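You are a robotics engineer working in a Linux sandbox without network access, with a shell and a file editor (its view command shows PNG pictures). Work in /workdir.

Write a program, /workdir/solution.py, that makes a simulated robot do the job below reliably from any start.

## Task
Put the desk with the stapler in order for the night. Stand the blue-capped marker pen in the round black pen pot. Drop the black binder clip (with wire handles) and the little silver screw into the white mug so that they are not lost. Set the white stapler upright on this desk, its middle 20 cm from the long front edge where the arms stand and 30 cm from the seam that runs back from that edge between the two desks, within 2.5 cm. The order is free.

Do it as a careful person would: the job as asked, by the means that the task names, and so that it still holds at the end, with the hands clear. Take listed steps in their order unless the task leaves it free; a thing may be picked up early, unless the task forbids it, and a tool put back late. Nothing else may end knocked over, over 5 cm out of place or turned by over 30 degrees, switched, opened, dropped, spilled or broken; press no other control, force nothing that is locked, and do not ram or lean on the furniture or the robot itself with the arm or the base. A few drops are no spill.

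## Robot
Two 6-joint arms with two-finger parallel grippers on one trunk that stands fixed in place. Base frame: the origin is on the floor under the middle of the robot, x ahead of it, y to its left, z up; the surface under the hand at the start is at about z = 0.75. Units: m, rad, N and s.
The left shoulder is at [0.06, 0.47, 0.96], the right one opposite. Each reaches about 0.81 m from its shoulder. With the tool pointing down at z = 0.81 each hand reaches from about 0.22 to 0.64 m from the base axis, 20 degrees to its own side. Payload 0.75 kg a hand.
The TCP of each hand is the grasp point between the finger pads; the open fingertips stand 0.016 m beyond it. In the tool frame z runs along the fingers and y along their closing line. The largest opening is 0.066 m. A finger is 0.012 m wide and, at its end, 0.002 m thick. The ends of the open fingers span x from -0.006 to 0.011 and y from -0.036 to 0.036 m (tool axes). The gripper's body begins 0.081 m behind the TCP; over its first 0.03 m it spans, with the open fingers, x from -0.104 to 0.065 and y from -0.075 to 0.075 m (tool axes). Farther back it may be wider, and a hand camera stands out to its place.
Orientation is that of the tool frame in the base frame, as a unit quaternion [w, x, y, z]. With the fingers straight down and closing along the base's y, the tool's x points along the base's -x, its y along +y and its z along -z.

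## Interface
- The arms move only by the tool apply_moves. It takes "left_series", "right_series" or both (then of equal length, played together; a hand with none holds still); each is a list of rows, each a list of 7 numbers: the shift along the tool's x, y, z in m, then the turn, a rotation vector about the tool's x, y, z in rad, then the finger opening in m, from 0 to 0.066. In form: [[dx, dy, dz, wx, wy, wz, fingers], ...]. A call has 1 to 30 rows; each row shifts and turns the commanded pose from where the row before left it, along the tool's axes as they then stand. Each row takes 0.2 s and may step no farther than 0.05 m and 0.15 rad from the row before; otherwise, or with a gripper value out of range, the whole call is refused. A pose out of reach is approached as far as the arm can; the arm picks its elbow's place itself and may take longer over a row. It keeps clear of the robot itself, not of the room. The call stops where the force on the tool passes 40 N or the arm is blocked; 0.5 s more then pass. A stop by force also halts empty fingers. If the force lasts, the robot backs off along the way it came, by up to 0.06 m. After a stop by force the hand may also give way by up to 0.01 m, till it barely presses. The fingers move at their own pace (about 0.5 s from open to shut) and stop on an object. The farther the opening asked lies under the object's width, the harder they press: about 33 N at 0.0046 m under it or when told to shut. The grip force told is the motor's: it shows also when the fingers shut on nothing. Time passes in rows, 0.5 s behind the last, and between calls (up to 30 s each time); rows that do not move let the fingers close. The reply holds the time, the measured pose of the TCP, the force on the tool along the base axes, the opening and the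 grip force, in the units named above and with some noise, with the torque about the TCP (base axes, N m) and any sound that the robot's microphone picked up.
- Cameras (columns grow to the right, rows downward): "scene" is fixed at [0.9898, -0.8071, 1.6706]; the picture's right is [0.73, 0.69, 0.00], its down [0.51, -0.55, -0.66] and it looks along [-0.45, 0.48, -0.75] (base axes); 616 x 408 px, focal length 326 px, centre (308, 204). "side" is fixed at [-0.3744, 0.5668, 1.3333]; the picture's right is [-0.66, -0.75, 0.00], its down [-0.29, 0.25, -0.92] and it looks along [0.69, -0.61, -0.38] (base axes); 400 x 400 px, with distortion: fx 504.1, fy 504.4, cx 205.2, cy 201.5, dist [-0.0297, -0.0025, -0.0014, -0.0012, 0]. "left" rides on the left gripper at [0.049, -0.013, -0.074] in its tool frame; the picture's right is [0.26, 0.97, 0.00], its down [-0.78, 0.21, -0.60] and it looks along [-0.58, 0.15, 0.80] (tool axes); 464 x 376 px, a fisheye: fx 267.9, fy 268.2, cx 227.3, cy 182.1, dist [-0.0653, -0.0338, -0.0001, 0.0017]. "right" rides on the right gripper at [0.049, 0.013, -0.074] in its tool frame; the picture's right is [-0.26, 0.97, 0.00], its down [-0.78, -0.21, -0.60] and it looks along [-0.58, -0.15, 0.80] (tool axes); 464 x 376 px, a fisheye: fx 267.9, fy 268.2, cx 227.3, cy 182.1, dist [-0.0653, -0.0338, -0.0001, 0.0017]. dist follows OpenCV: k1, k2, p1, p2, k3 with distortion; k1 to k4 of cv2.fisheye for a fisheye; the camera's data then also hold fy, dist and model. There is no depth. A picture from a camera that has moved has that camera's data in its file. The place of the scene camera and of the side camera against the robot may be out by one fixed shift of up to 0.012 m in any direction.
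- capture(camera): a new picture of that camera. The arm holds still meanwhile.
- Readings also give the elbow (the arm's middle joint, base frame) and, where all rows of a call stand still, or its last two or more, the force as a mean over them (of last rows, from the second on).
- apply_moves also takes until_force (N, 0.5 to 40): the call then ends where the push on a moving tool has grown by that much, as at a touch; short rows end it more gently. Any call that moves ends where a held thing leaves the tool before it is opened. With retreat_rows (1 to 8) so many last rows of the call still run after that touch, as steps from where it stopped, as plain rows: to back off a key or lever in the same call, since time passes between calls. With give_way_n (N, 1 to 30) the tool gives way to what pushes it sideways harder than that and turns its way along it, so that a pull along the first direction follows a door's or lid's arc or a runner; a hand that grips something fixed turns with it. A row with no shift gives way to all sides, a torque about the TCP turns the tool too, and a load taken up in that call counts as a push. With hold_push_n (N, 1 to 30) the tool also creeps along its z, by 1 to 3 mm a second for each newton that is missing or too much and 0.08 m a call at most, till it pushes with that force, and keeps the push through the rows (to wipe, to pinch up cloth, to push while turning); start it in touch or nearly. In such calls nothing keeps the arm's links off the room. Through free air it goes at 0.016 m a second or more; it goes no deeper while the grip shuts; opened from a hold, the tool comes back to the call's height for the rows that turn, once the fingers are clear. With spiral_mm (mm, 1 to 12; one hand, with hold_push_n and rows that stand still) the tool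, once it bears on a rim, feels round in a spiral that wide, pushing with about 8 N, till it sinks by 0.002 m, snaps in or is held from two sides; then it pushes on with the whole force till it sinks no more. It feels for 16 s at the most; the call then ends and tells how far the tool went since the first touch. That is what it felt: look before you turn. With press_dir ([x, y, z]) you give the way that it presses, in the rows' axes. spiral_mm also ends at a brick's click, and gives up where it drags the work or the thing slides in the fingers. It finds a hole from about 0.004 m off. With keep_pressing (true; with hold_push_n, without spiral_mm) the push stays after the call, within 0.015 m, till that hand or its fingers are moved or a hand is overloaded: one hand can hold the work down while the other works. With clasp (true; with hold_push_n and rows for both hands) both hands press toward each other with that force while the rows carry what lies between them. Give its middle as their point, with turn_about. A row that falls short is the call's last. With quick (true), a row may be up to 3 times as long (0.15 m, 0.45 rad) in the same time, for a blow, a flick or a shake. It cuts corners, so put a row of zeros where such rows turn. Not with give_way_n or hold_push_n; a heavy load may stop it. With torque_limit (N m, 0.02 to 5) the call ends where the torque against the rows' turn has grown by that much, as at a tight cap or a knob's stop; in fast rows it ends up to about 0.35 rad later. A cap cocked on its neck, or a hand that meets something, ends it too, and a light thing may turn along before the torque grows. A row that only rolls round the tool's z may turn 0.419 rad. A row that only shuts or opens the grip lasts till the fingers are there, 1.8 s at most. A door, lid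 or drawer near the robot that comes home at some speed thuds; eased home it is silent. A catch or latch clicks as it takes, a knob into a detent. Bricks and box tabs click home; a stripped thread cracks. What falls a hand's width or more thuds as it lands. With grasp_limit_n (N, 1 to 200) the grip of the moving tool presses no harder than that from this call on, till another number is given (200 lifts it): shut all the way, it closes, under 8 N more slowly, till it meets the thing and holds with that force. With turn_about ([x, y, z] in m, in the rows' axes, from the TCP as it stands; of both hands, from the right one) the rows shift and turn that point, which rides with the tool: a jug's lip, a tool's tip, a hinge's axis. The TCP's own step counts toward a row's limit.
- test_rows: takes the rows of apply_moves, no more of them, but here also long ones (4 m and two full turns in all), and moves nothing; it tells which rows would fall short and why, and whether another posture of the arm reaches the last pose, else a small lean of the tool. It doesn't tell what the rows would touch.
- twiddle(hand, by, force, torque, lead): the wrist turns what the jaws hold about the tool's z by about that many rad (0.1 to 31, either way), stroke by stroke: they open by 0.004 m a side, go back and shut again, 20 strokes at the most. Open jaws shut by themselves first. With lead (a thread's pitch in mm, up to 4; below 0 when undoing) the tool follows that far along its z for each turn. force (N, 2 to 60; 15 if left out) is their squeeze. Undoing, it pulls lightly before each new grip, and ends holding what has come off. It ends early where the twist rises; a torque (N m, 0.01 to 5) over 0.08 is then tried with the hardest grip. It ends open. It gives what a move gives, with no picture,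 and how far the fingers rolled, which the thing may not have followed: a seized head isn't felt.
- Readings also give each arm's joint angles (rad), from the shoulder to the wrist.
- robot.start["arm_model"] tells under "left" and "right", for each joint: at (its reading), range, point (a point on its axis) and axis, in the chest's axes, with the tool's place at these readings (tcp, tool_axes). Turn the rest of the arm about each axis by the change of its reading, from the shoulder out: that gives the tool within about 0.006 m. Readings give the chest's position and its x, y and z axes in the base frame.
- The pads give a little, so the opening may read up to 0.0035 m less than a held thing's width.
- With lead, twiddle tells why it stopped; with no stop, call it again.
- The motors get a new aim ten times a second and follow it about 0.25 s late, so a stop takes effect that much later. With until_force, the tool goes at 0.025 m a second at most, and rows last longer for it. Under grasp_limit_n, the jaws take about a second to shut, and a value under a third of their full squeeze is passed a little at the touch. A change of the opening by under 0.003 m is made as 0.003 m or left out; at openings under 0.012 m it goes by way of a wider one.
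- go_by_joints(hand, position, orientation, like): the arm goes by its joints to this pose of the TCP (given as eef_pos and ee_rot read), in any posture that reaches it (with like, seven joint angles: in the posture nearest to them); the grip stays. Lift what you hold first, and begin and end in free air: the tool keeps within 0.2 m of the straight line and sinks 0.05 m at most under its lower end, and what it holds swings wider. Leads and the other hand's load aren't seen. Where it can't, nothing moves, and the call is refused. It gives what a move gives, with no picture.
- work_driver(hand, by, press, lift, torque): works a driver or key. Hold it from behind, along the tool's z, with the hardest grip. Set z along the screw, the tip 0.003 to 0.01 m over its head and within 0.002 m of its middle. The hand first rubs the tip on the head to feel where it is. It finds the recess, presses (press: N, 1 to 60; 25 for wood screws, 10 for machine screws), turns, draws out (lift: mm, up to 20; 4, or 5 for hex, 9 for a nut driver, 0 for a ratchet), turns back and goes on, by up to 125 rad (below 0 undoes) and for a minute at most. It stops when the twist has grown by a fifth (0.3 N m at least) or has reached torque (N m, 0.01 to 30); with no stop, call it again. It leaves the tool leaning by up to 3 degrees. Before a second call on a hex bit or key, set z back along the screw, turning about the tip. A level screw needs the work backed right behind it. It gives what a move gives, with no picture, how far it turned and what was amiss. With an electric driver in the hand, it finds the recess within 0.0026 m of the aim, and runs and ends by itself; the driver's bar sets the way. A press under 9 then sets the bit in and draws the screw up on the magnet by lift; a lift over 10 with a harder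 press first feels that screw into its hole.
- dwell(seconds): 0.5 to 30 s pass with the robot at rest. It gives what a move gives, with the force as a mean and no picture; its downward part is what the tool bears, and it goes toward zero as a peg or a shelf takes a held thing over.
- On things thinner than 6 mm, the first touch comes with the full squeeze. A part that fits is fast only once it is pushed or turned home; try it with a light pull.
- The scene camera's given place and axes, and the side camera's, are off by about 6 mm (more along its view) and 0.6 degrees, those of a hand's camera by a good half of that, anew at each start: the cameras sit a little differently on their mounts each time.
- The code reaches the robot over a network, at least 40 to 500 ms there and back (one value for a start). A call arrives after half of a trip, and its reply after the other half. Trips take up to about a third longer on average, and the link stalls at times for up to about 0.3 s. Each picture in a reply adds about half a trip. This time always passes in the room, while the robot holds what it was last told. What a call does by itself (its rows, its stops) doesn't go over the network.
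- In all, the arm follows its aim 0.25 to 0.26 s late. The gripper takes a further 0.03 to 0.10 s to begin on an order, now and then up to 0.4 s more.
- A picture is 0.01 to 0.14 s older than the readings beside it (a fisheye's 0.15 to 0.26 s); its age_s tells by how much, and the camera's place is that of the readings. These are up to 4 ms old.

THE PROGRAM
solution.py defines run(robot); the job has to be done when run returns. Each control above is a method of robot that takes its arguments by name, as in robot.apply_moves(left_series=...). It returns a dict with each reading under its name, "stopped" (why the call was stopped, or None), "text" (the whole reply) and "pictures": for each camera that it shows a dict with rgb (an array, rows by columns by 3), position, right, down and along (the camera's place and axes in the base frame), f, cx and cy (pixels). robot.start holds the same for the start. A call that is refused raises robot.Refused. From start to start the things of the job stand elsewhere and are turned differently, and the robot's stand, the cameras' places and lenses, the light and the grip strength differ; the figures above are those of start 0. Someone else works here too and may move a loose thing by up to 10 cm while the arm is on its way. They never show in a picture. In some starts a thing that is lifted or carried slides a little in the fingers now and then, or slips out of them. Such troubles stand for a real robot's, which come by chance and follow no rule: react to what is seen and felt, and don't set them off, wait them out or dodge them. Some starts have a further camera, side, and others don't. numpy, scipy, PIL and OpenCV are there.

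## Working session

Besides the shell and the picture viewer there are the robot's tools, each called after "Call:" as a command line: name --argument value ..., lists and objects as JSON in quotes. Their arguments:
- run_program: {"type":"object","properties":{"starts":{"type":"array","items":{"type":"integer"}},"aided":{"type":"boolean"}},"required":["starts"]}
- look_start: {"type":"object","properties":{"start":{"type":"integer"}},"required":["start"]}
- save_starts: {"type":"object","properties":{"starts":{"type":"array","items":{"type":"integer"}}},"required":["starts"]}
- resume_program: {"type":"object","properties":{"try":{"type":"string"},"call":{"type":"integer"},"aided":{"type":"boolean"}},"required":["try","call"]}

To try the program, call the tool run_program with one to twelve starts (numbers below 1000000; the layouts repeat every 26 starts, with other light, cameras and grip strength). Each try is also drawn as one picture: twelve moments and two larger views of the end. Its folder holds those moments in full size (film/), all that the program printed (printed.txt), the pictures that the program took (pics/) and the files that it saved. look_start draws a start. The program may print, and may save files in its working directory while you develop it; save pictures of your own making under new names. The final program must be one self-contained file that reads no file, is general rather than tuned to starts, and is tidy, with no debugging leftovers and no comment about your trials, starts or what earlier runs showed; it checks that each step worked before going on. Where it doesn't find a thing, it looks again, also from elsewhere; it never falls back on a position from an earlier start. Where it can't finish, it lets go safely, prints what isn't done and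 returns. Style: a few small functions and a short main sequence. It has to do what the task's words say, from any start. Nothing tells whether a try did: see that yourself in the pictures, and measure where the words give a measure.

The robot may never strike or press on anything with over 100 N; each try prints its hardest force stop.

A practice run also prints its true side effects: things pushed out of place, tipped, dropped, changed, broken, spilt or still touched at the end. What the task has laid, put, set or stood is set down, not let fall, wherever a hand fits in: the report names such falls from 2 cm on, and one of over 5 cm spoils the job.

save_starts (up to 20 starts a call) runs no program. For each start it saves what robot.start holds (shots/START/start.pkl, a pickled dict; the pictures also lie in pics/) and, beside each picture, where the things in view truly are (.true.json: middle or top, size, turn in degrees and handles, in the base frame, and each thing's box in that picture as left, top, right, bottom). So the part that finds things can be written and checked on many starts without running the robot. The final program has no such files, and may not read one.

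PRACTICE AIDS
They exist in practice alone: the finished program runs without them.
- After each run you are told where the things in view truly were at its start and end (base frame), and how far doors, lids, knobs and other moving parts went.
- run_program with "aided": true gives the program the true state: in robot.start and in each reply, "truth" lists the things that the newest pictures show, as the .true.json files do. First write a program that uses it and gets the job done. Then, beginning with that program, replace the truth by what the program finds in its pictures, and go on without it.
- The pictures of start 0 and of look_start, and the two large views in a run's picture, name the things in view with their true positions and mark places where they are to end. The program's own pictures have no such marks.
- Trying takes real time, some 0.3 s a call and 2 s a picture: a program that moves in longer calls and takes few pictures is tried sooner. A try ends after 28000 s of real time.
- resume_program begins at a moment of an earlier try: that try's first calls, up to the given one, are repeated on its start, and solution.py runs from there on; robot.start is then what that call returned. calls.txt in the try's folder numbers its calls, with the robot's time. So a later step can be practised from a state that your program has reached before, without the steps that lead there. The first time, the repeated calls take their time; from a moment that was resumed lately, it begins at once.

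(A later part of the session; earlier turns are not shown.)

View /workdir/v/a.png

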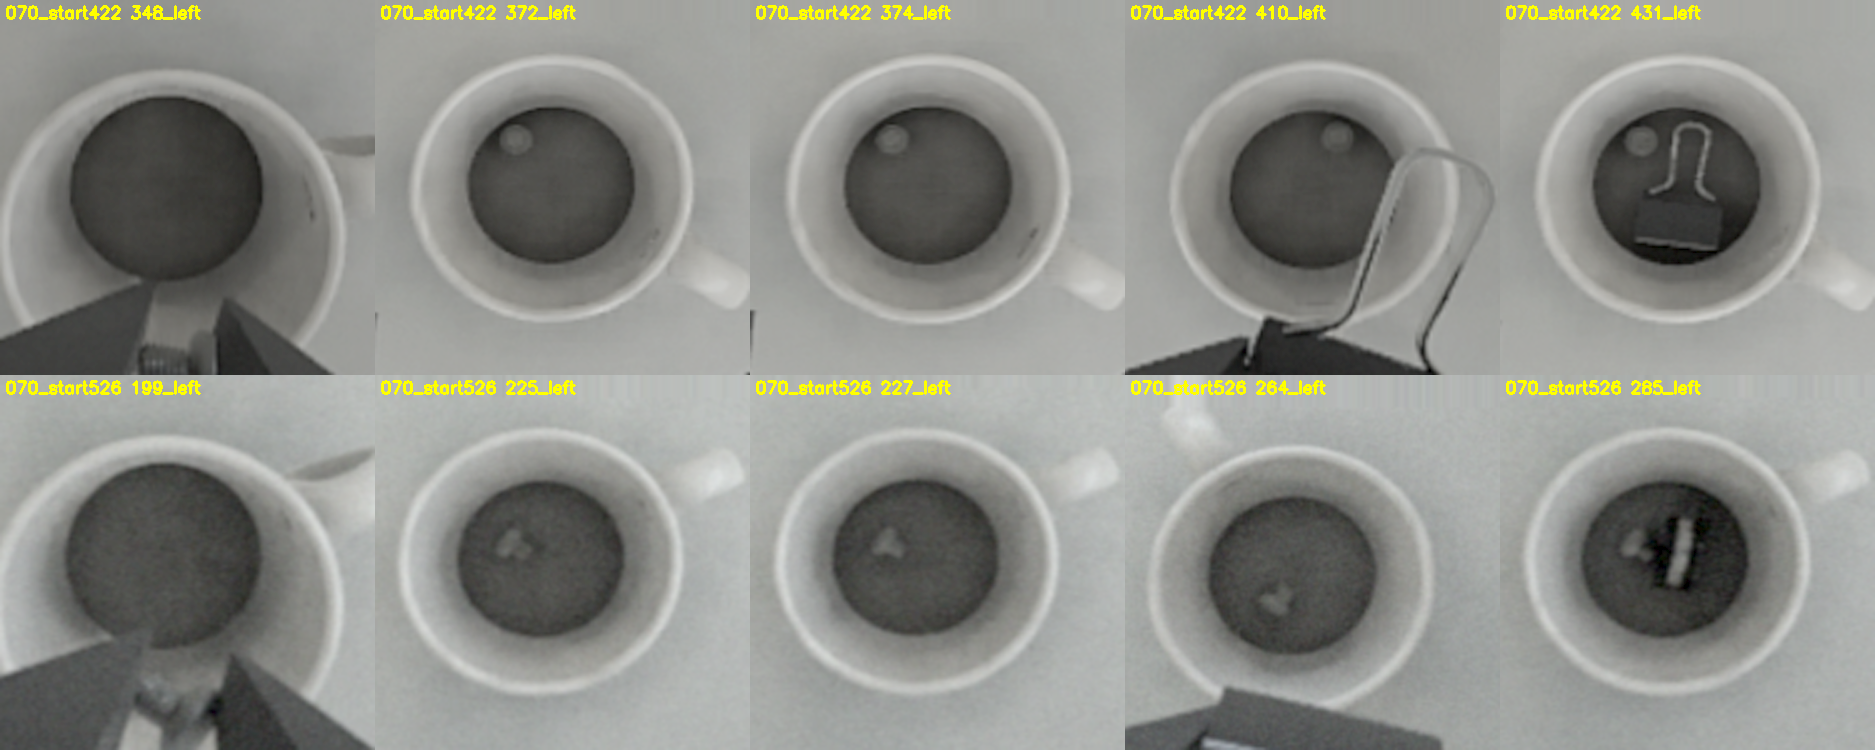

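```bash
cd /workdir && cat sheet2.py; ls runs | tail -14; for r in 070_start422 070_start526; do echo == $r; ls runs/$r; cat runs/$r/printed.txt; ls runs/$r/pics | wc -l; done
```

```text
import sys,glob,cv2,numpy as np,json
# the pictures of a run that look down into the mug: sheet2.py run x y [run x y ...]
rows=[]
a=sys.argv[1:]
for run,x,y in zip(a[::3],a[1::3],a[2::3]):
    ims=[]
    for p in sorted(glob.glob(f'runs/{run}/pics/*.png')):
        if not('left' in p or 'right' in p): continue
        j=json.load(open(p[:-3]+'json')); d=np.array([float(x),float(y),0.76])-j['position']
        if np.hypot(*d[:2])>0.06 or not 0.22<-d[2]<0.31: continue
        r=np.array([j['right'],j['down'],j['along']])@d; th=np.arctan2(np.hypot(*r[:2]),r[2]); u=(r[:2]/np.hypot(*r[:2])*th*j['f']+[j['cx'],j['cy']])
        im=cv2.resize(cv2.getRectSubPix(cv2.imread(p),(150,150),tuple(map(float,u))),(375,375),interpolation=cv2.INTER_CUBIC)
        im=(255*(im/255.)**0.6).astype(np.uint8)
        cv2.putText(im,run+' '+p.split('/')[-1][:-4],(5,18),0,0.55,(0,255,255),2); ims.append(im)
    ims=ims[-5:]
    while len(ims)<5: ims.append(np.zeros((375,375,3),np.uint8))
    rows.append(np.hstack(ims))
cv2.imwrite('v/a.png',np.vstack(rows))
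068_start400
069_start401
069_start402
069_start403
069_start404
069_start405
069_start413
069_start414
070_start422
070_start448
070_start474
070_start500
070_start526
070_start552
== 070_start422
calls.txt
film
film.png
pics
printed.txt
solution.py
the right arm was stopped: stopped (right hand): the held thing left the tool; the commanded pose is now the measured one
the screw is not in the fingers (opening 0.000 m)
152
== 070_start526
calls.txt
film
film.png
pics
printed.txt
solution.py
90
```

```bash
cd /workdir && cmp runs/070_start552/solution.py solution.py && echo "same as last run"; python -m py_compile solution.py && echo compiles; wc -l solution.py; grep -nEi "open\(|imwrite|imread|pickle|truth|debug|TODO|trial|earlier run|start [0-9]|np\.load|np\.save" solution.py; sed -n 1,400p solution.py
```

```text
same as last run
compiles
1134 solution.py
"""Tidy the desk: pen into the pot, screw and clip into the mug, stapler onto its spot.

The hand cameras survey the desk. Its straight edges calibrate the arms, its seams give the stapler's spot, and the
things are found by fitting their outlines. Each thing is then seen from close up, grasped, delivered and checked in a
new picture. A step that fails raises Retry; the thing is then sought again and the step is planned anew.
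"""
import itertools
from collections import namedtuple
from contextlib import suppress

import cv2
import numpy as np
from scipy.ndimage import gaussian_filter1d, maximum_filter, minimum_filter
from scipy.spatial.transform import Rotation

DESK, DESK_DEPTH = 0.75, 0.614  # the desk top's height, and its size from the front edge to the back seam
FROM_FRONT, FROM_SEAM = 0.20, 0.30  # the stapler's spot
UP = np.array([0.0, 0.0, 1.0])
DOWN = np.diag([-1.0, 1.0, -1.0])  # the tool's axes with the fingers straight down
OPEN, SHUT = 0.066, 0.001  # the widest opening, and the one under which the fingers hold nothing
PAD = np.array([0.005, 0.0, 0.008])  # where the fingertips hold a thing, in the tool's frame
PARK = np.array([0.0, -0.5, 1.8, 0.0, 1.75, 0.0])  # the joint angles of an arm that is out of the way


class Retry(Exception):
    """A step did not work out."""


class Lost(Retry):
    """A thing was not found anywhere."""


# ---------------------------------------------------------------- geometry

def turn(axes, *angles):
    angles = np.stack(np.broadcast_arrays(*angles), -1)
    return Rotation.from_euler(axes, angles.reshape(-1, len(axes))).as_matrix().reshape(*angles.shape[:-1], 3, 3)


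def inverse(rot):
    return np.swapaxes(rot, -1, -2)


def blend(first, last, shares):
    """Orientations on the shortest turn from one to another."""
    whole = Rotation.from_matrix(first.T @ last).as_rotvec()
    return first @ Rotation.from_rotvec(np.outer(shares, whole)).as_matrix()


def wrap(angle):
    return (angle + np.pi) % (2 * np.pi) - np.pi


def grid(*ranges):
    return np.stack(np.meshgrid(*ranges, indexing="ij"), -1).reshape(-1, len(ranges))


def apart(pose, other):
    return np.linalg.norm(pose[:2] - other[:2])


def leaning(poses):
    return poses.shape[-1] > 3


def placed(points, poses):
    """A thing's own points in the base frame, for poses (x, y, yaw) on the desk; a leaning pen also has a pitch."""
    if leaning(poses):
        x, y, *angles = np.moveaxis(poses, -1, 0)
        rots = turn("ZYX"[:len(angles)], *angles)
        middle = np.stack([x, y, DESK + 0.007 + 0.066 * abs(rots[..., 2, 0])], -1)
        return middle[..., None, :] + (points - 0.009 * UP) @ inverse(rots)
    cos, sin = np.cos(poses[..., 2:]), np.sin(poses[..., 2:])
    x, y, z = np.moveaxis(points, -1, 0)
    x, y = poses[..., :1] + cos * x - sin * y, poses[..., 1:2] + sin * x + cos * y
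    return np.stack(np.broadcast_arrays(x, y, z + DESK), -1)


def distance(points, blocks):
    """From each point to the nearest block (x, y, yaw, half length, half width, rounding, bottom, top)."""
    def join(a, b):
        return np.hypot(a.clip(0), b.clip(0)) + np.maximum(a, b).clip(None, 0)
    x, y, yaw, length, width, rounding, bottom, top = np.transpose(blocks)
    dx, dy, z = points[..., :1] - x, points[..., 1:2] - y, points[..., 2:]
    flat = join(abs(dx * np.cos(yaw) + dy * np.sin(yaw)) - length, abs(dy * np.cos(yaw) - dx * np.sin(yaw)) - width)
    return join(flat - rounding, np.maximum(z - top, bottom - z)).min(-1)


def climb(score, start, step, rounds=8):
    """Pattern search for the top of a vectorised score."""
    moves = np.unique(grid(*[(0, -1, 1)] * len(start)) * step, axis=0)
    for k in range(rounds):
        tries = start + moves * 0.7 ** k
        values = score(tries)
        start = tries[values.argmax()]
    return start, values.max()


# ---------------------------------------------------------------- pictures

# One finger of a shut hand, in the tool's frame: the outline of its tip, and the corners of its hull.
TIP_OUTLINE = np.array([[0.0157, 0.0155, -0.015], [0.010, 0, 0.016], [0, 0, 0.016], [-0.0123, 0.003, -0.020]])
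FINGER = np.array([[x, y, z] for x, z, thick in ((0.010, 0.016, 0.002), (0, 0.016, 0.002), (0.028, -0.048, 0.027),
                                                 (0.031, -0.07, 0.03), (-0.024, -0.058, 0.025), (-0.024, -0.08, 0.04))
                   for y in (0, thick)])


def sample(image, pixels):
    flat = np.asarray(pixels, np.float32).reshape(-1, 2)
    folded = np.resize(flat, (len(flat) // 1024 + 1, 1024, 2))
    values = cv2.remap(image, folded, None, cv2.INTER_LINEAR, borderValue=np.nan)
    return values.ravel()[:len(flat)].reshape(pixels.shape[:-1])


class View:
    """A hand camera's picture, with the camera's corrected place and the fingers masked out."""

    def __init__(self, arm, picture):
        self.arm, self.picture = arm, picture
        self.joints, self.opening, self.load = arm.read_joints(), arm.width(), arm.load
        rgb = cv2.GaussianBlur(picture["rgb"].astype(np.float32), (0, 0), 0.8) + 8
        self.grey, self.blue = np.log(rgb.mean(2)), np.log(rgb[..., 2] / rgb[..., 0])
        self.place()

    def lens(self, rays):
        x, y, z = np.moveaxis(rays.astype(np.float32), -1, 0)
        radius = np.sqrt(x * x + y * y) + 1e-9
        angle = np.minimum(np.arctan2(radius, z), 1.3)
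        scale = angle * np.polyval(np.float32([*self.picture["dist"][::-1], 1]), angle * angle) / radius
        f, fy, cx, cy = (float(self.picture[key]) for key in ("f", "fy", "cx", "cy"))
        return np.stack([x * scale * f + cx, y * scale * fy + cy], -1)

    def tool_pixels(self, points):
        return self.lens((points - self.arm.mount) @ self.arm.camera_axes.T)

    def pixels(self, points):
        return self.lens((points - self.eye) @ self.axes.T)

    def read(self, layer, points):
        """The layer's values where points of the base frame show; NaN where they are hidden."""
        return sample(self.layers[layer], self.pixels(points))

    def place(self):
        """Work out the camera's place and the masked layers from the arm's present calibration."""
        arm = self.arm
        position, rot, _ = arm.forward(self.joints + arm.slack)
        self.eye, self.axes = position + rot @ arm.mount, arm.camera_axes @ rot.T
        rows, columns = np.indices(self.grey.shape)
        hidden = (np.hypot(columns - self.picture["cx"], rows - self.picture["cy"]) > 228).astype(np.uint8)
        bodies = [(FINGER + [0, self.opening / 2, 0]) * [1, side, 1] for side in (-1, 1)]
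        if len(self.load):
            bulk = self.load[self.load[:, 3] == self.load[:, 3].max()]
            bodies.append((bulk[:, None, :3] + bulk[:, None, 3:] * 1.3 * np.r_[np.eye(3), -np.eye(3)]).reshape(-1, 3))
        for corners in bodies:
            edges = self.tool_pixels(np.linspace(corners[:, None], corners[None], 7).reshape(-1, 3))
            cv2.fillConvexPoly(hidden, cv2.convexHull(edges.astype(np.int32)), 1)
        self.clear = cv2.dilate(hidden, np.ones((7, 7))) == 0
        busy = np.log(cv2.GaussianBlur(np.hypot(*np.gradient(self.grey)), (0, 0), 1.0) + 0.02)
        self.layers = {name: np.where(self.clear, layer, np.nan).astype(np.float32)
                       for name, layer in (("grey", self.grey), ("blue", self.blue), ("busy", busy))}

    def straight_edges(self, size=640, focal=230):
        """For each straight edge the normal (tool axes) of its plane through the camera, as long as the edge."""
        rays = np.c_[grid(range(size), range(size))[:, ::-1] - size / 2, np.full(size * size, focal)]
        flat = np.nan_to_num(np.exp(sample(self.grey - np.median(self.grey[self.clear]), self.lens(rays))))
        flat = np.clip(flat * 140, 0, 255).astype(np.uint8).reshape(size, size)
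        lines = cv2.createLineSegmentDetector(quant=1.0).detect(flat)[0]
        ends = np.insert(np.zeros((0, 2, 2)) if lines is None else lines.reshape(-1, 2, 2) - size / 2, 2, focal, -1)
        ends /= np.linalg.norm(ends, axis=-1, keepdims=True)
        seen = np.isfinite(sample(self.layers["grey"], self.lens(np.linspace(ends[:, 0], ends[:, 1], 7)))).mean(0)
        normals = np.cross(ends[:, 0], ends[:, 1])
        return normals[(seen > 0.7) & (np.linalg.norm(normals, axis=1) > 0.08)] @ self.arm.camera_axes


def fit_mount(views):
    """Where the camera sits on the hand, from the outline of the fingertips."""
    view, grey = views[0], np.max([v.grey for v in views], 0)
    points = np.linspace(TIP_OUTLINE[:-1], TIP_OUTLINE[1:], 12)[1:-1].reshape(-1, 3) + [0, view.opening / 2, 0]
    along = np.tile(np.diff(TIP_OUTLINE, axis=0), (10, 1))
    points, along = np.r_[points, points * [1, -1, 1]], np.r_[along, along * [-1, 1, -1]]
    tangent = view.tool_pixels(points + along * 0.01) - view.tool_pixels(points)
    inward = tangent[:, ::-1] * [1, -1] / np.linalg.norm(tangent, axis=1, keepdims=True)

    def contrast(shifts):
        at = view.tool_pixels(points - shifts[:, None])
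        return sum(np.tanh(sample(grey, at - w * inward) - sample(grey, at + w * inward)).mean(1) for w in (1.5, 4))
    shifts = grid(*[np.linspace(-0.009, 0.009, 13)] * 3)
    return view.arm.mount + climb(contrast, shifts[contrast(shifts).argmax()], 0.001)[0]


def fit_slack(views):
    """The offsets of the joints that make the room's straight edges run along the base axes.

    Those of the wrist are sought. The TCP lies about where it is read, so the waist's goes against the forearm's."""
    edges = [view.straight_edges() for view in views]
    spread = np.c_[np.diag([-0.3, 0, 0]), np.eye(3)]

    def squareness(slacks, width):
        total = -10 * (slacks ** 2).sum(1)
        for view, normals in zip(views, edges):
            length = np.linalg.norm(normals, axis=1)
            rots = view.arm.forward(view.joints + slacks @ spread)[1]
            askew = np.abs(rots @ normals.T).min(1) / length
            total += np.exp(-(askew / width) ** 2) @ length
        return total
    slacks = grid(*[np.linspace(-0.12, 0.12, 13)] * 3)
    rough = slacks[squareness(slacks, 0.03).argmax()]
    return climb(lambda tries: squareness(tries, 0.015), rough, 0.01, 10)[0] @ spread


def find_seam(views, axis, across, along):
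    """Where a thin dark line crosses this axis of the desk."""
    offsets = np.arange(*across, 0.001)
    points = np.insert(grid(offsets, np.linspace(*along, 40))[:, [axis, 1 - axis]], 2, DESK, 1)
    aside, votes = np.eye(3)[axis] * 0.006, 0
    for view in views:
        before, on, behind = (view.read("grey", points + side * aside) for side in (-1, 0, 1))
        depth = np.minimum(before, behind) - on
        votes += np.nan_to_num(np.tanh(depth / 0.15)).clip(0) / np.linalg.norm(points - view.eye, axis=1) ** 3
    votes = gaussian_filter1d(votes.reshape(len(offsets), -1).sum(1), 4)
    if votes.max() < 2.5 * np.median(votes):
        raise Retry("the seams between the desks were not found")
    return offsets[votes.argmax()]


# ---------------------------------------------------------------- the things

Cue = namedtuple("Cue", "layer contrast spots outward margins")


def cue(layer, contrast, corners, high, low):
    """The layer is higher, by about contrast or more, at a margin high outside an outline than at a margin low.

    The corners (x, y, top, foot) give one half of the outline, from the rear to the front. It is seen at the height
    foot where its side faces the camera, elsewhere at the height top."""
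    corners = np.array(corners, float)
    spots = np.linspace(corners[:-1], corners[1:], 7)[1::2].reshape(-1, 4)
    outward = np.tile(np.diff(corners, axis=0)[:, [1, 0]] * [-1, 1], (3, 1))
    outward /= np.linalg.norm(outward, axis=1, keepdims=True)
    return Cue(layer, contrast, np.r_[spots, spots * [1, -1, 1, 1]], np.r_[outward, outward * [1, -1]], (high, low))


def ring(layer, contrast, height, high, low):
    """The layer is higher on a circle of radius high than on one of radius low."""
    angles = np.arange(24) * np.pi / 12
    outward = np.c_[np.cos(angles), np.sin(angles)]
    return Cue(layer, contrast, np.tile([0, 0, height, height], (24, 1)), outward, (high, low))


def arc(y, radius, span, count):
    """Points round the y axis, on both sides of the top."""
    angles = np.linspace(-span, span, count)
    return np.c_[radius * np.sin(angles), [y] * count, radius * np.cos(angles)]


CAP = [(0.019, 0, 0.02, 0.02), (0.019, 0.009, 0.011, 0.008), (0.067, 0.009, 0.011, 0.007), (0.067, 0, 0.018, 0)]
BARREL = [(-0.06, 0, 0.02, 0.02), (-0.06, 0.0085, 0.01, 0.009), (0.019, 0.0085, 0.01, 0.009), (0.019, 0, 0.02, 0.02)]
JAWS = [(-0.01, 0, 0.016, 0), (-0.01, 0.016, 0.016, 0), (0.009, 0.016, 0.009, 0.005), (0.009, 0.006, 0.009, 0.005)]
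WIRES = [(0.016, 0.006, 0.005, 0.005), (0.037, 0.006, 0.005, 0.005), (0.037, 0, 0.005, 0.005)]
LID = [(-0.06, 0, 0.029, 0.029), (-0.06, 0.014, 0.029, 0.029), (-0.03, 0.014, 0.041, 0.041), (0, 0.014, 0.05, 0.05),
       (0.052, 0.014, 0.059, 0.059), (0.052, 0, 0.059, 0.059)]
BLUE_EDGES = [(-0.067, 1), (-0.06, -1), (0.019, 1), (0.067, -1)]  # where along the pen blue begins (1) and ends (-1)
END_ON = 0.62  # the angle from the fingers' line within which a held pen hides its own far end
HANDLE = [(0.047, 0.006, 0.083, 0.083), (0.062, 0.006, 0.081, 0.081), (0.075, 0.006, 0.066, 0.066)]
SCREW_EDGES = [arc(-0.0053, 0.0054, np.pi, 25), arc(-0.003, 0.0059, 1, 11), arc(0.0056, 0.0027, 1.3, 5),
               *[np.linspace([x, 0.001, 0], [x, 0.0056, 0], 6) for x in (-0.0027, 0.0027)]]
CUES = {
    "pen": [cue("blue", 0.4, CAP, -0.003, 0.004), cue("blue", 0.4, CAP, -0.007, 0.008),
            cue("grey", 0.1, BARREL, -0.004, 0.003)],
    "clip": [cue("grey", 0.5, JAWS, 0.003, -0.003), cue("grey", 0.7, JAWS, 0.011, -0.006),
             cue("grey", 0.1, WIRES, 0.007, -0.001)],
    "screw": [ring("busy", 1.0, 0.006, 0.0055, 0.013), ring("busy", 1.0, 0.006, 0.004, 0.018)],
    "stapler": [cue("grey", 0.06, LID, -0.002, 0.002), cue("grey", 0.12, LID, -0.006, 0.006),
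                cue("busy", 0.07, LID, 0, -0.009)],
    "mug": [ring("grey", 0.15, 0.095, 0.037, 0.032), ring("grey", 0.3, 0.095, 0.037, 0.02)],
    "handle": [cue("grey", 0.15, HANDLE, -0.004, 0.005)],
    "pot": [ring("grey", 0.4, 0.096, 0.045, 0.038), ring("grey", 0.6, 0.004, 0.046, 0.032)],
}
CUES["far screw"] = [*CUES["screw"], ring("grey", 0.04, 0.002, 0.016, 0.007)]  # its shadow tells it from a speck
THINGS = ("pot", "mug", "stapler", "pen", "clip", "screw")
ROUND = ("screw", "far screw", "mug", "pot")
# The scores from which a thing counts as found in several pictures, and from which nothing else looks like it.
SURE = {"pen": 0.4, "clip": 0.3, "screw": 0.2, "stapler": 0.3, "mug": 0.4, "pot": 0.2}
UNMISTAKABLE = 0.62
PITCHES = np.radians([-62, -50, -38, -26, 26, 38, 50, 62])  # at which a fallen pen may lean on something


def likeness(view, name, poses):
    """How well the picture agrees with the thing at each pose (x, y, yaw), and how far that counts."""
    sight = view.eye - placed(np.zeros((1, 3)), poses)[:, 0]
    eye = placed(sight[:, None], poses[:, :3] * [0, 0, -1])[..., :2]
    scores, shown = [], []
    if leaning(poses):  # the pen is round, so its outline is rolled to face the camera
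        x, y, z = np.einsum("ni,nij->jn", sight, turn("ZY", *poses.T[2:]))
        poses, eye = np.c_[poses, np.arctan2(-y, z)], np.c_[x, 0 * y][:, None]
    for layer, contrast, spots, outward, margins in CUES[name]:
        heights = np.where(((eye - spots[:, :2]) * outward).sum(-1) > 0, spots[:, 3], spots[:, 2])
        probes = (np.dstack(np.broadcast_arrays(*(spots[:, :2] + margin * outward).T, heights)) for margin in margins)
        high, low = (view.read(layer, placed(points, poses)) for points in probes)
        votes = np.tanh((high - low) / contrast)
        count = np.isfinite(votes).sum(1).clip(1)
        mean = np.nansum(votes, 1) / count
        scatter = np.sqrt(np.nansum((votes - mean[:, None]) ** 2, 1) / count)
        scores.append(mean - (1.3 if "screw" in name else 0.6) * scatter)
        shown.append(count / len(spots))
    nearness = np.minimum(0.35 / np.linalg.norm(sight, axis=1), 1) ** 3
    return np.mean(scores, 0), np.clip((np.min(shown, 0) - 0.25) / 0.5, 0, 1) * nearness


def find(views, name, low, high, turns):
    """The poses between two corners, at about these turns, that the pictures agree with best, with their scores."""
    step = 0.003 if name in ROUND else 0.006
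    spots = np.stack(np.meshgrid(*map(np.arange, low, high, (step, step)), indexing="ij"), -1)
    total, weights = np.zeros((2, len(turns)) + spots.shape[:2])
    slop = 3 if len(views) > 1 else 1
    for view in views:
        sight = np.insert(spots, 2, DESK + CUES[name][0].spots[:, 2].mean(), -1) - view.eye
        near = np.linalg.norm(sight, axis=-1) < np.minimum(sight @ view.axes[2] / 0.6, 0.6)
        for k, angles in enumerate(turns):
            score, weight = np.zeros((2,) + near.shape)
            score[near], weight[near] = likeness(view, name, np.c_[spots[near], np.tile(angles, (near.sum(), 1))])
            total[k] += maximum_filter(score * weight, slop)
            weights[k] += maximum_filter(weight, slop)
    scores, found = total / (weights + 0.3), []
    for _ in range(12 if len(views) > 1 else 4):
        k, i, j = np.unravel_index(scores.argmax(), scores.shape)
        same = (np.cos(turns[:, 0] - turns[k, 0]) > 0.8) & (turns[:, 1:] == turns[k, 1:]).all(1)
        scores[same, max(i - 3, 0):i + 4, max(j - 3, 0):j + 4] = -1
        found.append(refine(views, name, np.r_[spots[i, j], turns[k]]))
    return found


def refine(views, name, start):
    """Fit the thing in each picture by itself, from this pose on; the mean pose and score."""
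    fits = [(start, 0, 0.1)]
    step = [0.006 if name == "pot" else 0.003] * 2 + [0.1 * (name not in ROUND)] + [0.05] * leaning(start)
    for view in views:
        if likeness(view, name, start[None])[1][0] > 0.1:
            pose, score = climb(lambda poses: likeness(view, name, poses)[0], start, step)
            fits.append((pose, score, likeness(view, name, pose[None])[1][0]))
    poses, scores, weights = map(np.array, zip(*fits))
    return np.average(poses, 0, weights * scores.clip(0.01) ** 2), np.average(scores, 0, weights)


def find_handle(views, mug, known):
    """The way that the mug's handle points; as at its known pose where the pictures hide it."""
    poses = grid(mug[:1], mug[1:2], np.arange(-np.pi, np.pi, 0.05))
    votes = sum(np.prod(likeness(view, "handle", poses), 0).clip(0) for view in views)
    votes = gaussian_filter1d(votes, 1, mode="wrap")
    return poses[votes.argmax(), 2] if known is None or votes.max() > 0.35 else known[2]


def fit_screw(view, place, yaws):
    """How the screw lies near this place: so that the picture's sharp edges run along its head and its shank.

    It may also stand on its head, so the place is corrected only halfway."""
    poses = grid(*(middle + np.linspace(-0.0035, 0.0035, 15) for middle in place[:2]), yaws)
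    pieces = np.hstack([(edge[:-1], edge[1:]) for edge in SCREW_EDGES]) @ turn("X", 0.345) + 0.0045 * UP
    first, last = (view.pixels(placed(ends, poses)) for ends in pieces)
    sharp = view.grey - cv2.GaussianBlur(view.grey, (0, 0), 1.5)
    down, right = (sample(slope, (first + last) / 2) for slope in np.gradient(sharp))
    slopes = (right + 1j * down) * np.exp(-1j * np.angle((last - first) @ [1, 1j]))
    best = poses[((abs(slopes.imag) - 1.6 * abs(slopes.real)) / (abs(slopes) + 0.02)).mean(1).argmax()]
    return np.r_[(place[:2] + best[:2]) / 2, best[2]]


def fit_stapler(view, pose):
    """Where across this pose the stapler stands, with a score. White on white, only parts of its long edges show."""
    x, _, z, _ = np.linspace(LID[1:-2], LID[2:-1], 11)[1::2].reshape(-1, 4).T
    y = np.arange(-62, 63) / 1000
    shades = view.read("grey", placed(np.dstack(np.broadcast_arrays(x, y[:, None], z)), pose))
    steps = np.tanh((shades[6:] - shades[:-6]) / 0.1)
    rise, fall = (np.nansum(votes.clip(0), 1) / (np.isfinite(votes).sum(1) + 2) for votes in (steps, -steps))
    scores = gaussian_filter1d(np.minimum(rise[:-28], fall[28:]), 1)
    middle = np.array([[0, y[17:-17][scores.argmax()], 0]])
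    return np.r_[placed(middle, pose)[0, :2], pose[2]], scores.max()


# ---------------------------------------------------------------- the arms

# The gripper's body and one finger as balls (x, y, z, radius) in the tool's frame.
BODY = np.array([[0, y, -0.097, 0.02] for y in (-0.057, -0.02, 0.02, 0.057)] +
                [[0.047, 0, -0.087, 0.027], [-0.085, 0, -0.112, 0.028], [-0.05, 0, -0.12, 0.03],
                 [0, 0, -0.135, 0.042], [0, 0, -0.19, 0.042]])
FINGER_BALLS = np.concatenate([np.linspace([0.008, 0.001, 0.012, 0.003], [0.017, 0.013, -0.06, 0.013], 5),
                               np.linspace([0.002, 0.001, 0.012, 0.003], [-0.013, 0.013, -0.06, 0.012], 5)])
NO_LOAD = np.zeros((0, 4))
CRANK = np.arctan(0.2)  # the angle by which the upper arm is cranked
STRETCHED = 0.9  # the elbow angle below which the arm is near full stretch
AT_EASE = 0.03  # how far short of full stretch the arm moves freely
TALL_THINGS = (0.5, 0, 0, 0.5, 0.7, 0, DESK, DESK + 0.1)  # a block round all that may stand on the desk
# How far each joint's aim has to lead it, either way; for the shoulder per metre of reach.
TRAIL = np.array([[-3, -95, -15, -4, -4, -4], [3, -8, 3, 4, 5, 4]]) / 1000


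class Arm:
    """One arm. Its joint angles and poses are the readings, corrected by what pictures and touches have shown."""

    def __init__(self, robot, name):
        self.robot, self.name, self.reading = robot, name, robot.start
```

```bash
cd /workdir && sed -n 400,780p solution.py
```

```text
        self.robot, self.name, self.reading = robot, name, robot.start
        model, picture = robot.start["arm_model"][name], robot.start["pictures"][name]
        shoulder, elbow, wrist = np.array(model["point"])[[1, 3, 5]]
        self.side = np.sign(shoulder[1])
        self.signs = np.where([1, 0, 0, 1, 0, 1], np.sign(model["axis"][0][2]), 1)
        self.shoulder = shoulder + robot.start["chest position"]
        self.links = np.linalg.norm(np.diff([shoulder, elbow, wrist, model["tcp"]], axis=0), axis=1)
        self.limits = np.delete(model["range"], 2, 0).T
        self.limits[0, 4] = 0.15
        self.slack, self.shift, self.fingers, self.load = np.zeros(6), np.zeros(3), OPEN, NO_LOAD
        self.aim, self.stalls = self.read_joints(), 0
        position, rot = self.pose()
        self.mount = rot.T @ (picture["position"] - position)
        self.camera_axes = np.array([picture[key] for key in ("right", "down", "along")]) @ rot

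    def read_joints(self):
        return np.delete(self.reading[self.name + "_joint angles"], 2)

    def joints(self):
        return self.read_joints() + self.slack

    def width(self):
        return self.reading[self.name + "_grip_width"]

    def pose(self):
        return self.forward(self.joints())[:2]

    def stretched(self):
        return self.joints()[2] < STRETCHED

    def calibrate(self, slack):
        """Take on the joints' offsets; with the tool straight down over the desk they leave the TCP as read."""
        usual = self.solve(np.array([0.42, 0.3 * self.side, 0.85]), DOWN)[0]
        self.slack, self.shift = slack, np.zeros(3)
        self.shift = self.forward(usual)[0] - self.forward(usual + self.slack)[0]

    def forward(self, joints):
        """The tool's pose at these joint angles, and the elbow's place."""
        q = np.moveaxis(joints * self.signs, -1, 0)
        elbow = self.shoulder + self.shift + self.links[0] * turn("ZY", q[0], q[1] + CRANK)[..., 2]
        forearm = turn("ZY", q[0], q[1] + q[2])
        rot = forearm @ turn("ZYZ", *q[3:])
        return elbow + self.links[1] * forearm[..., 2] + self.links[2] * rot[..., 2], rot, elbow

    def solve(self, position, rot, reserve=0.007):
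        """The joint angles nearest to these poses, and their room to the limits (rad; below 0: out of reach)."""
        upper, fore, hand = self.links
        x, y, z = np.moveaxis(position - hand * rot[..., 2] - self.shoulder - self.shift, -1, 0)
        reach = np.sqrt(x * x + y * y + z * z)
        spare = upper + fore - reserve - reach
        span = reach + spare.clip(None, 0)
        bend = np.arccos(np.clip((span ** 2 - upper ** 2 - fore ** 2) / (2 * upper * fore), -1, 1))
        waist = np.arctan2(y, x)
        lift = np.arctan2(np.hypot(x, y), z) - np.arctan2(fore * np.sin(bend), upper + fore * np.cos(bend))
        m = inverse(turn("ZY", waist, lift + bend)) @ rot
        wrist = (np.arctan2(m[..., 1, 2], m[..., 0, 2]), np.arccos(m[..., 2, 2].clip(-1, 1)),
                 np.arctan2(m[..., 2, 1], -m[..., 2, 0]))
        joints = np.stack([waist, lift - CRANK, bend + CRANK, *wrist], -1) * self.signs
        low, high = self.limits + self.slack + [[0.06], [-0.06]]
        return joints.clip(low, high), np.minimum(np.minimum(joints - low, high - joints).min(-1), spare * 5)

    def clearance(self, joints, blocks, opening, load, at_work=False):
        """The gap from the arm and its load to the blocks and the desk, which fingers and load may touch at work."""
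        position, rot, elbow = self.forward(joints)
        fingers = FINGER_BALLS + [0, opening / 2, 0, 0]
        balls = np.r_[BODY, fingers, fingers * [1, -1, 1, 1], load]
        points = position[..., None, :] + balls[:, :3] @ inverse(rot)
        forearm = np.linspace(elbow, position - self.links[2] * rot[..., 2], 5, axis=-2)
        points, radii = np.concatenate([forearm, points], -2), np.r_[[0.04] * 5, balls[:, 3]]
        above = (points[..., 2] - DESK - radii)[..., :5 + len(BODY) if at_work else None]
        return np.minimum((distance(points, blocks) - radii).min(-1), above.min(-1))

    def leeway(self, joints, opening):
        """The gap to where the robot, going by its readings, stops the arm short of its own base plate."""
        plate = STAND[0] + np.r_[self.shift[:2], 0, 0, 0, 0, self.shift[2], self.shift[2]]
        return self.clearance(joints - self.slack, [plate], opening, NO_LOAD, at_work=True) + 0.002

    def line(self, position, rot):
        """The joint angles along the straight way from here to a pose."""
        start, start_rot = self.pose()
        angle = Rotation.from_matrix(start_rot.T @ rot).magnitude()
        count = int(min(14, max(np.linalg.norm(position - start) / 0.02, angle / 0.1))) + 2
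        return self.solve(np.linspace(start, position, count), blend(start_rot, rot, np.linspace(0, 1, count)))[0]

    def aims(self, path):
        """The readings to aim at to follow a path: how far a soft joint trails its aim depends on its direction."""
        aims, lead = [self.aim], self.aim - self.read_joints()
        for joints, step in zip(path[1:], np.diff(path, axis=0)):
            reach = apart(self.forward(joints)[0], self.shoulder)
            lead = (lead + 20 * step).clip(*TRAIL * [1, reach, 1, 1, 1, 1])
            aims.append(joints - self.slack + lead)
        return np.array(aims)

    def arrived(self, reply, aim):
        """Take in a move's reply. False where it is to be repeated: near full stretch, friction alone can stop it."""
        before, was_stretched = self.pose()[0], self.stretched()
        self.reading, stopped = reply, reply["stopped"]
        stall = 1 if np.linalg.norm(self.pose()[0] - before) < 0.005 else 0.2
        self.aim, self.stalls = (self.read_joints(), self.stalls + stall) if stopped else (aim, 0)
        if stopped and not ("force" in stopped and (was_stretched or self.stretched()) and self.stalls < 5):
            raise Retry(f"the {self.name} arm was stopped: {stopped}")
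        return not stopped

    def trace(self, aims, **options):
        """Move through these aims, one row from each to the next; whether the arm arrived."""
        positions, rots, _ = self.forward(np.array(aims))
        shifts = np.einsum("nij,ni->nj", rots[:-1], np.diff(positions, axis=0))
        turns = Rotation.from_matrix(inverse(rots[:-1]) @ rots[1:]).as_rotvec()
        rows = np.c_[shifts, turns, [self.fingers] * len(turns)].round(7).tolist()
        try:
            return self.arrived(self.robot.apply_moves(**{self.name + "_series": rows}, **options), aims[-1])
        except self.robot.Refused as refusal:
            raise Retry(f"a move was refused: {refusal}")

    def grip(self, opening, **options):
        self.fingers = min(opening, OPEN)
        while not self.trace([self.aim] * 4, **options):
            pass

    def reach(self, position, rot):
        """Go straight to a pose; what is still missing."""
        while True:
            aims = self.aims(self.line(position, rot))
            if self.trace(np.insert(aims, range(1, len(aims)), (aims[:-1] + aims[1:]) / 2, 0)):
                return position - self.pose()[0]

    def jump(self, aim):
        """Go by the joints to where they read like this; in slow rows from full stretch, or where that is refused."""
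        position, rot, _ = self.forward(aim)
        goal = dict(hand=self.name, position=(position - self.shift).tolist(), like=np.insert(aim, 2, 0).tolist(),
                    orientation=np.roll(Rotation.from_matrix(rot).as_quat(), 1).tolist())
        with suppress(self.robot.Refused):
            if not self.stretched() and self.arrived(self.robot.go_by_joints(**goal), aim):
                return
        while not self.trace(np.linspace(self.aim, aim, 31)):
            pass

    def glide(self, position, rot, within=0.004):
        """Go straight to a pose, and make up for what the soft joints leave over."""
        bias = np.zeros(3)
        for _ in range(4):
            missing = self.reach(position + bias, rot) - bias
            if np.linalg.norm(missing) < within:
                break
            bias = (bias + missing).clip(-0.01, 0.01)

    def feel(self, position, rot, step=0.003):
        """Creep straight down to a pose; True where something bore the tool up or held it back on the way."""
        start, bias = self.pose()[0], np.zeros(3)
        length = np.linalg.norm(position - start)
        way = (position - start) / length
        for target in np.linspace(start, position, int(length / step) + 2)[1:]:
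            missing = self.reach(target + bias, rot) - bias
            push = self.reading[self.name + "_force"][2]
            if push > 12 or missing @ way > (0.005 if push > 6 else 0.025):
                self.reach(*self.pose())
                return True
            bias = (bias + 0.4 * (missing - way * (missing @ way))).clip(-0.005, 0.005)
        return False

    def swing(self, goal, blocks):
        """Go by the joints: up till there is room above all that may stand on the desk, across, and down."""
        ends = np.array([self.joints(), goal])
        positions, rots, _ = self.forward(ends)
        routes = []
        for level, reserve in grid(np.arange(0.9, 1.2, 0.025), (2 * AT_EASE, AT_EASE)):
            low = positions[:, 2] < level - 0.015
            vias = self.solve(np.c_[positions[:, :2], [level] * 2], rots, reserve)[0]
            route = np.array([ends[0], *np.where(low[:, None], vias, ends), ends[1]])
            legs = np.linspace(route[:-1], route[1:], 30, axis=1)
            rise, sink = self.clearance(legs[::2], blocks, self.width(), self.load)
            across = self.clearance(legs[1], [*blocks, TALL_THINGS], self.width(), self.load)
            gaps = across.min() - 0.03, rise.min() - min(rise[0], 0.02) + 0.01, sink.min() - min(sink[-1], 0.02) + 0.01
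            routes.append((min(*gaps, 0), route[1:][[low[0], True, low[1]]]))
        for stop in max(routes, key=lambda pair: pair[0])[1]:
            count = int(abs(stop - self.joints()).max() / 1.3) + 2
            for aim in self.aims(np.linspace(self.joints(), stop, count))[1:]:
                self.jump(aim)

    def carry(self, position, rot, blocks):
        """Take a load to a pose: low, by the shortest clear way round what stands on the desk, or else over it."""
        start, start_rot = self.pose()
        vias = (start + position) / 2 + grid(*[np.linspace(-0.2, 0.2, 11)] * 2, [0, 0.02, 0.05])
        points = np.hstack([np.linspace(start, vias, 12, False, axis=1), np.linspace(vias, position, 13, axis=1)])
        rots = blend(start_rot, rot, np.linspace(0, 1, 25))
        paths, room = self.solve(points, rots)
        gaps = self.clearance(paths, blocks, self.width(), self.load, at_work=True)
        out, left = np.linalg.norm(points - start, axis=-1), np.linalg.norm(points - position, axis=-1)
        needed = np.minimum(gaps[:, :1] + 0.2 * out, gaps[:, -1:] + 0.2 * left).clip(None, 0.035) - 0.005
        clear = ((room > 0) & (gaps > needed)).all(1) & (abs(np.diff(paths, axis=1)).max((1, 2)) < 0.2)
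        if clear.any():
            self.reach(vias[np.where(clear, (out ** 2 + left ** 2)[:, 12], np.inf).argmin()], rots[12])
            self.reach(position, rot)
        else:
            self.swing(paths[0, -1], blocks)

    def look(self):
        return View(self, self.robot.capture(camera=self.name)["pictures"][self.name])


# ---------------------------------------------------------------- the desk

# Where a hand takes pictures of its half of the desk (x, y, yaw), and how far aside of there in later rounds.
SURVEY = ((0.28, 0.36, -45), (0.39, 0.20, 0), (0.48, 0.38, -45),
          (0.48, 0.30, -90), (0.40, 0.40, -135), (0.39, 0.12, -135))
ASIDES = (0, 0.035, 0.07)
SIGHT = np.array([-0.21, 0.0, 0.978])  # a line of sight past the fingers, in the tool's axes
# The things as blocks (x, half length, half width, rounding, height) in their own frames.
SOLIDS = {"pen": [(0, 0.058, 0, 0.01, 0.02)], "clip": [(0, 0.01, 0.016, 0, 0.017), (0.027, 0.016, 0.006, 0, 0.01)],
          "screw": [(0, 0, 0, 0.008, 0.013)], "stapler": [(0, 0.059, 0.016, 0, 0.06)],
          "pot": [(0, 0, 0, 0.04, 0.098)], "mug": [(0, 0, 0, 0.04, 0.095), (0.05, 0.017, 0, 0.013, 0.085)]}
POT_WITH_PEN = [(0, 0, 0, 0.05, 0.135)]
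# The robot's own base plate and shoulders, and the space to keep out of till the desk has been seen.
STAND = [(-0.1, 0, 0, 0.29, 0.6, 0, 0.80, 0.85), *[(0.06, y, 0, 0, 0, 0.12, 0.85, 1.0) for y in (-0.47, 0.47)]]
UNEXPLORED = [(0.5, 0, 0, 0.5, 0.7, 0, DESK, 0.87), (0.8, 0, 0, 0.13, 0.7, 0, DESK, 0.97)]


class Desk:
    """What is known of the desk: its seams and the pose (x, y, yaw) of each thing on it."""

    def __init__(self, robot):
        self.arms = [Arm(robot, name) for name in ("left", "right")]
        self.back, self.seam, self.at, self.misses, self.tried = None, None, {}, [], []

    def goal(self):
        return np.array([self.back - DESK_DEPTH + FROM_FRONT, self.seam - FROM_SEAM])

    def blocks(self, *without):
        """All that an arm has to keep clear of."""
        if self.back is None:
            return [*STAND, *UNEXPLORED]
        partition = (self.back - 0.008, self.seam - 0.58, 0, 0.018, 0.41, 0, DESK, 0.975)
        clutter = (self.back, self.seam - 0.60, 0, 0.086, 0.35, 0, DESK, 0.82)
        solids = SOLIDS if "pen" in (*self.at, *without) else {**SOLIDS, "pot": POT_WITH_PEN}
        things = [(*placed(np.array([[x, 0, 0]]), pose)[0, :2], pose[2], *size, DESK, DESK + height)
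                  for name, pose in self.at.items() if name not in without for x, *size, height in solids[name]]
        return [*STAND, partition, clutter, *things]

    def park(self, arm):
        if abs(arm.joints() - PARK).max() > 0.2:
            arm.swing(PARK, self.blocks())

    def use(self, arm):
        """Make way for this arm."""
        self.park(self.arms[1 - self.arms.index(arm)])

    def survey(self, arm, aside=0.0):
        """Pictures of this arm's half of the desk from above."""
        self.use(arm)
        side, views = arm.side, []
        for x, y, yaw in SURVEY:
            rot = turn("ZY", side * (np.radians(yaw) - aside * 10), 0.35) @ DOWN
            with suppress(Retry):
                arm.swing(arm.solve(np.array([x, side * (y + aside), 1.04]), rot)[0], self.blocks())
            views.append(arm.look())
        return views

    def explore(self, aside):
        """Calibrate both hands, and find the seams and the things."""
        views = []
        for arm in self.arms:
            own = self.survey(arm, aside)
            arm.mount = fit_mount(own)
            for view in own:
                view.place()
            arm.calibrate(fit_slack(own))
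            for view in own:
                view.place()
            views += own
        self.seam = find_seam(views, 1, (0.25, 0.65), (0.25, 0.9))
        self.back = find_seam(views, 0, (0.6, 0.95), (self.seam - 0.15, self.seam + 0.15))
        for name in THINGS:
            self.locate(name, views)
        self.measure_seams()

    def measure_seams(self):
        """Look at the seams from straight above, where the hand's errors matter least."""
        arm, views = self.arms[0], []
        self.use(arm)
        crossing, beside_goal = (self.back - 0.04, self.seam, 2.6, 0.7), (self.goal()[0], self.seam - 0.02, -1.57, 0.3)
        for x, y, yaw, tilt in (crossing, beside_goal):
            arm.swing(arm.solve(np.array([x, y, 0.91]), turn("ZY", yaw, tilt) @ DOWN, AT_EASE)[0], self.blocks())
            views.append(arm.look())
        self.seam = find_seam(views, 1, (self.seam - 0.04, self.seam + 0.04), (0.25, self.back))
        self.back = find_seam(views, 0, (self.back - 0.04, self.back + 0.04), (self.seam - 0.12, self.seam + 0.12))

    def locate(self, name, views, within=None):
        """Find a thing in these pictures, anywhere or within a distance of its known place; True if it is there."""
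        known, close = self.at.get(name), len(views) == 1
        low, high = (0.15, -0.45), (self.back - 0.09, self.seam + 0.15)
        if within:
            low, high = known[:2] - within, known[:2] + within + 0.001
        yaws = known[2] + np.arange(-1, 2) * np.pi / 12 if close else np.arange(24) * np.pi / 12
        turns = np.zeros((1, 1)) if name in ROUND else grid(yaws, *known[3:, None]) if close else grid(yaws)
        found = find(views, "far screw" if name == "screw" and not close else name, low, high, turns)
        best, score = max(found, key=lambda pair: pair[1])
        if name == "pen" and not close and score < UNMISTAKABLE:
            found += find(views, name, best[:2] - 0.1, best[:2] + 0.1, grid(yaws, PITCHES))
        if name in GRIPS and not close:
            found = [(pose, score - self.doubt(name, pose, score)) for pose, score in found]
        pose, score = max(found, key=lambda pair: pair[1])
        if name == "mug":
            pose[2] = find_handle(views, pose, known)
        there = within and score > 0.12 + 10 * apart(pose, known) or not close and score > SURE[name]
        if there:
            self.at[name] = pose
        elif within:
            self.misses.append((name, known))
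        return there

    def doubt(self, name, pose, score):
        """What speaks against a find: something else stands or looks alike there, or it was sought there in vain."""
        taken = distance(np.r_[pose[:2], DESK + 0.005], self.blocks(name)) < 0.005
        alike = pose[0] > self.back - 0.12 or abs(pose[1] - self.seam) < 0.012
        in_vain = sum(missed == name and apart(place, pose) < 0.03 for missed, place in self.misses)
        return taken + 0.3 * alike + 0.15 * in_vain * (score < UNMISTAKABLE)

    def lookouts(self, arm, name, away, lean, like):
        """Joint angles, near to like and apart from each other, at which the camera sees a thing past the fingers."""
        rots = turn("ZY", *grid(np.arange(24) * np.pi / 12, np.arange(-1.2, 1.0, 0.2)).T) @ DOWN
        eyes = np.r_[self.at[name][:2], DESK] - away * rots @ SIGHT
        joints, room = arm.solve(eyes - rots @ arm.mount, rots)
        gap = arm.clearance(joints, self.blocks(), OPEN, arm.load)
        costs = 4 * abs(np.arccos((-rots[:, 2] @ SIGHT).clip(-1, 1)) - lean) + 0.15 * abs(joints - like).sum(1)
        costs += 8 * (0.25 - room).clip(0) + 100 * (0.04 - gap).clip(0)
        while True:
            best = costs.argmin()
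            yield joints[best]
            costs += 3 * (1 - np.linalg.norm(eyes - eyes[best], axis=1) / 0.2).clip(0)

    def inspect(self, arm, name):
        """Find a thing in pictures of its surroundings from three sides, or else by a search."""
        self.use(arm)
        views = []
        for joints in itertools.islice(self.lookouts(arm, name, 0.35, 0.45, arm.joints()), 3):
            arm.swing(joints, self.blocks())
            views.append(arm.look())
        if not self.locate(name, views, 0.12):
            self.search(name)

    def search(self, name):
        """Look for a thing all over the desk, and again from other places; note where the others are now."""
        self.at.pop(name, None)
        for aside in ASIDES:
            views = [view for arm in self.arms for view in self.survey(arm, aside)]
            for other in THINGS:
                if other == name or other in self.at:
                    self.locate(other, views)
            if name in self.at:
                return
        raise Lost(f"the {name} was not found")


# ---------------------------------------------------------------- planning

# Where a thing may be grasped (own frame), the opening before and the widths when held, the degrees by which the
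# closing line may be skewed (with their costs) or rolled, and the thing's container.
Grip = namedtuple("Grip", "points opening widths skews rolls home")
GRIPS = {
    "pen": Grip([(x, 0, 0.009) for x in (0.046, -0.046, 0)], 0.045, (0.012, 0.024), {0: 0, 12: 3}, (0, 10), "pot"),
    "screw": Grip([(0, 0, 0.006)], 0.032, (SHUT, 0.015), {0: 0, 15: 0.5, 30: 2, 60: 3, 90: 1.5}, (0, 10), "mug"),
    "clip": Grip([(-0.002, 0, 0.007)], 0.054, (0.008, 0.04), {0: 0, 12: 0.6, 24: 3, 36: 6, 48: 9}, (0, 10), "mug"),
    "stapler": Grip([(-0.010, 0, 0.013)], 0.052, (0.022, 0.037), {0: 0, 8: 0.4, 16: 2}, (0, 8, 16, 22), None),
}
GENTLY, FIRMLY = 12, 200  # limits of the grip force; a hard squeeze can shoot the screw out of the fingers
Hold = namedtuple("Hold", "arm point rot")  # the pads' place and the tool's axes in the held thing's frame
Move = namedtuple("Move", "cost stops rot planned")  # the tool's stops and axes for a thing at the planned pose
Plan = namedtuple("Plan", "cost hold grasp spot")  # with a spot, the thing is set down there for a second grasp
AWKWARD = 5  # the cost from which it pays to take a thing later, or in two grasps


def tip_height(rot, opening):
    """How far the lowest corner of the fingertips lies above the TCP."""
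    return (rot[..., 2, :] @ grid((0, 0.01), (-opening / 2, opening / 2), [0.016]).T).min(-1)


def load_of(name, hold):
    """The held thing as balls (x, y, z, radius) in the tool's frame."""
    balls = np.array([[x + along, 0, height / 2, max(width + rounding, 0.4 * height)]
                      for x, length, width, rounding, height in SOLIDS[name]
                      for along in np.linspace(-length, length, 7) * (1 - 0.7 * min(width / (length + 1e-9), 1))])
```

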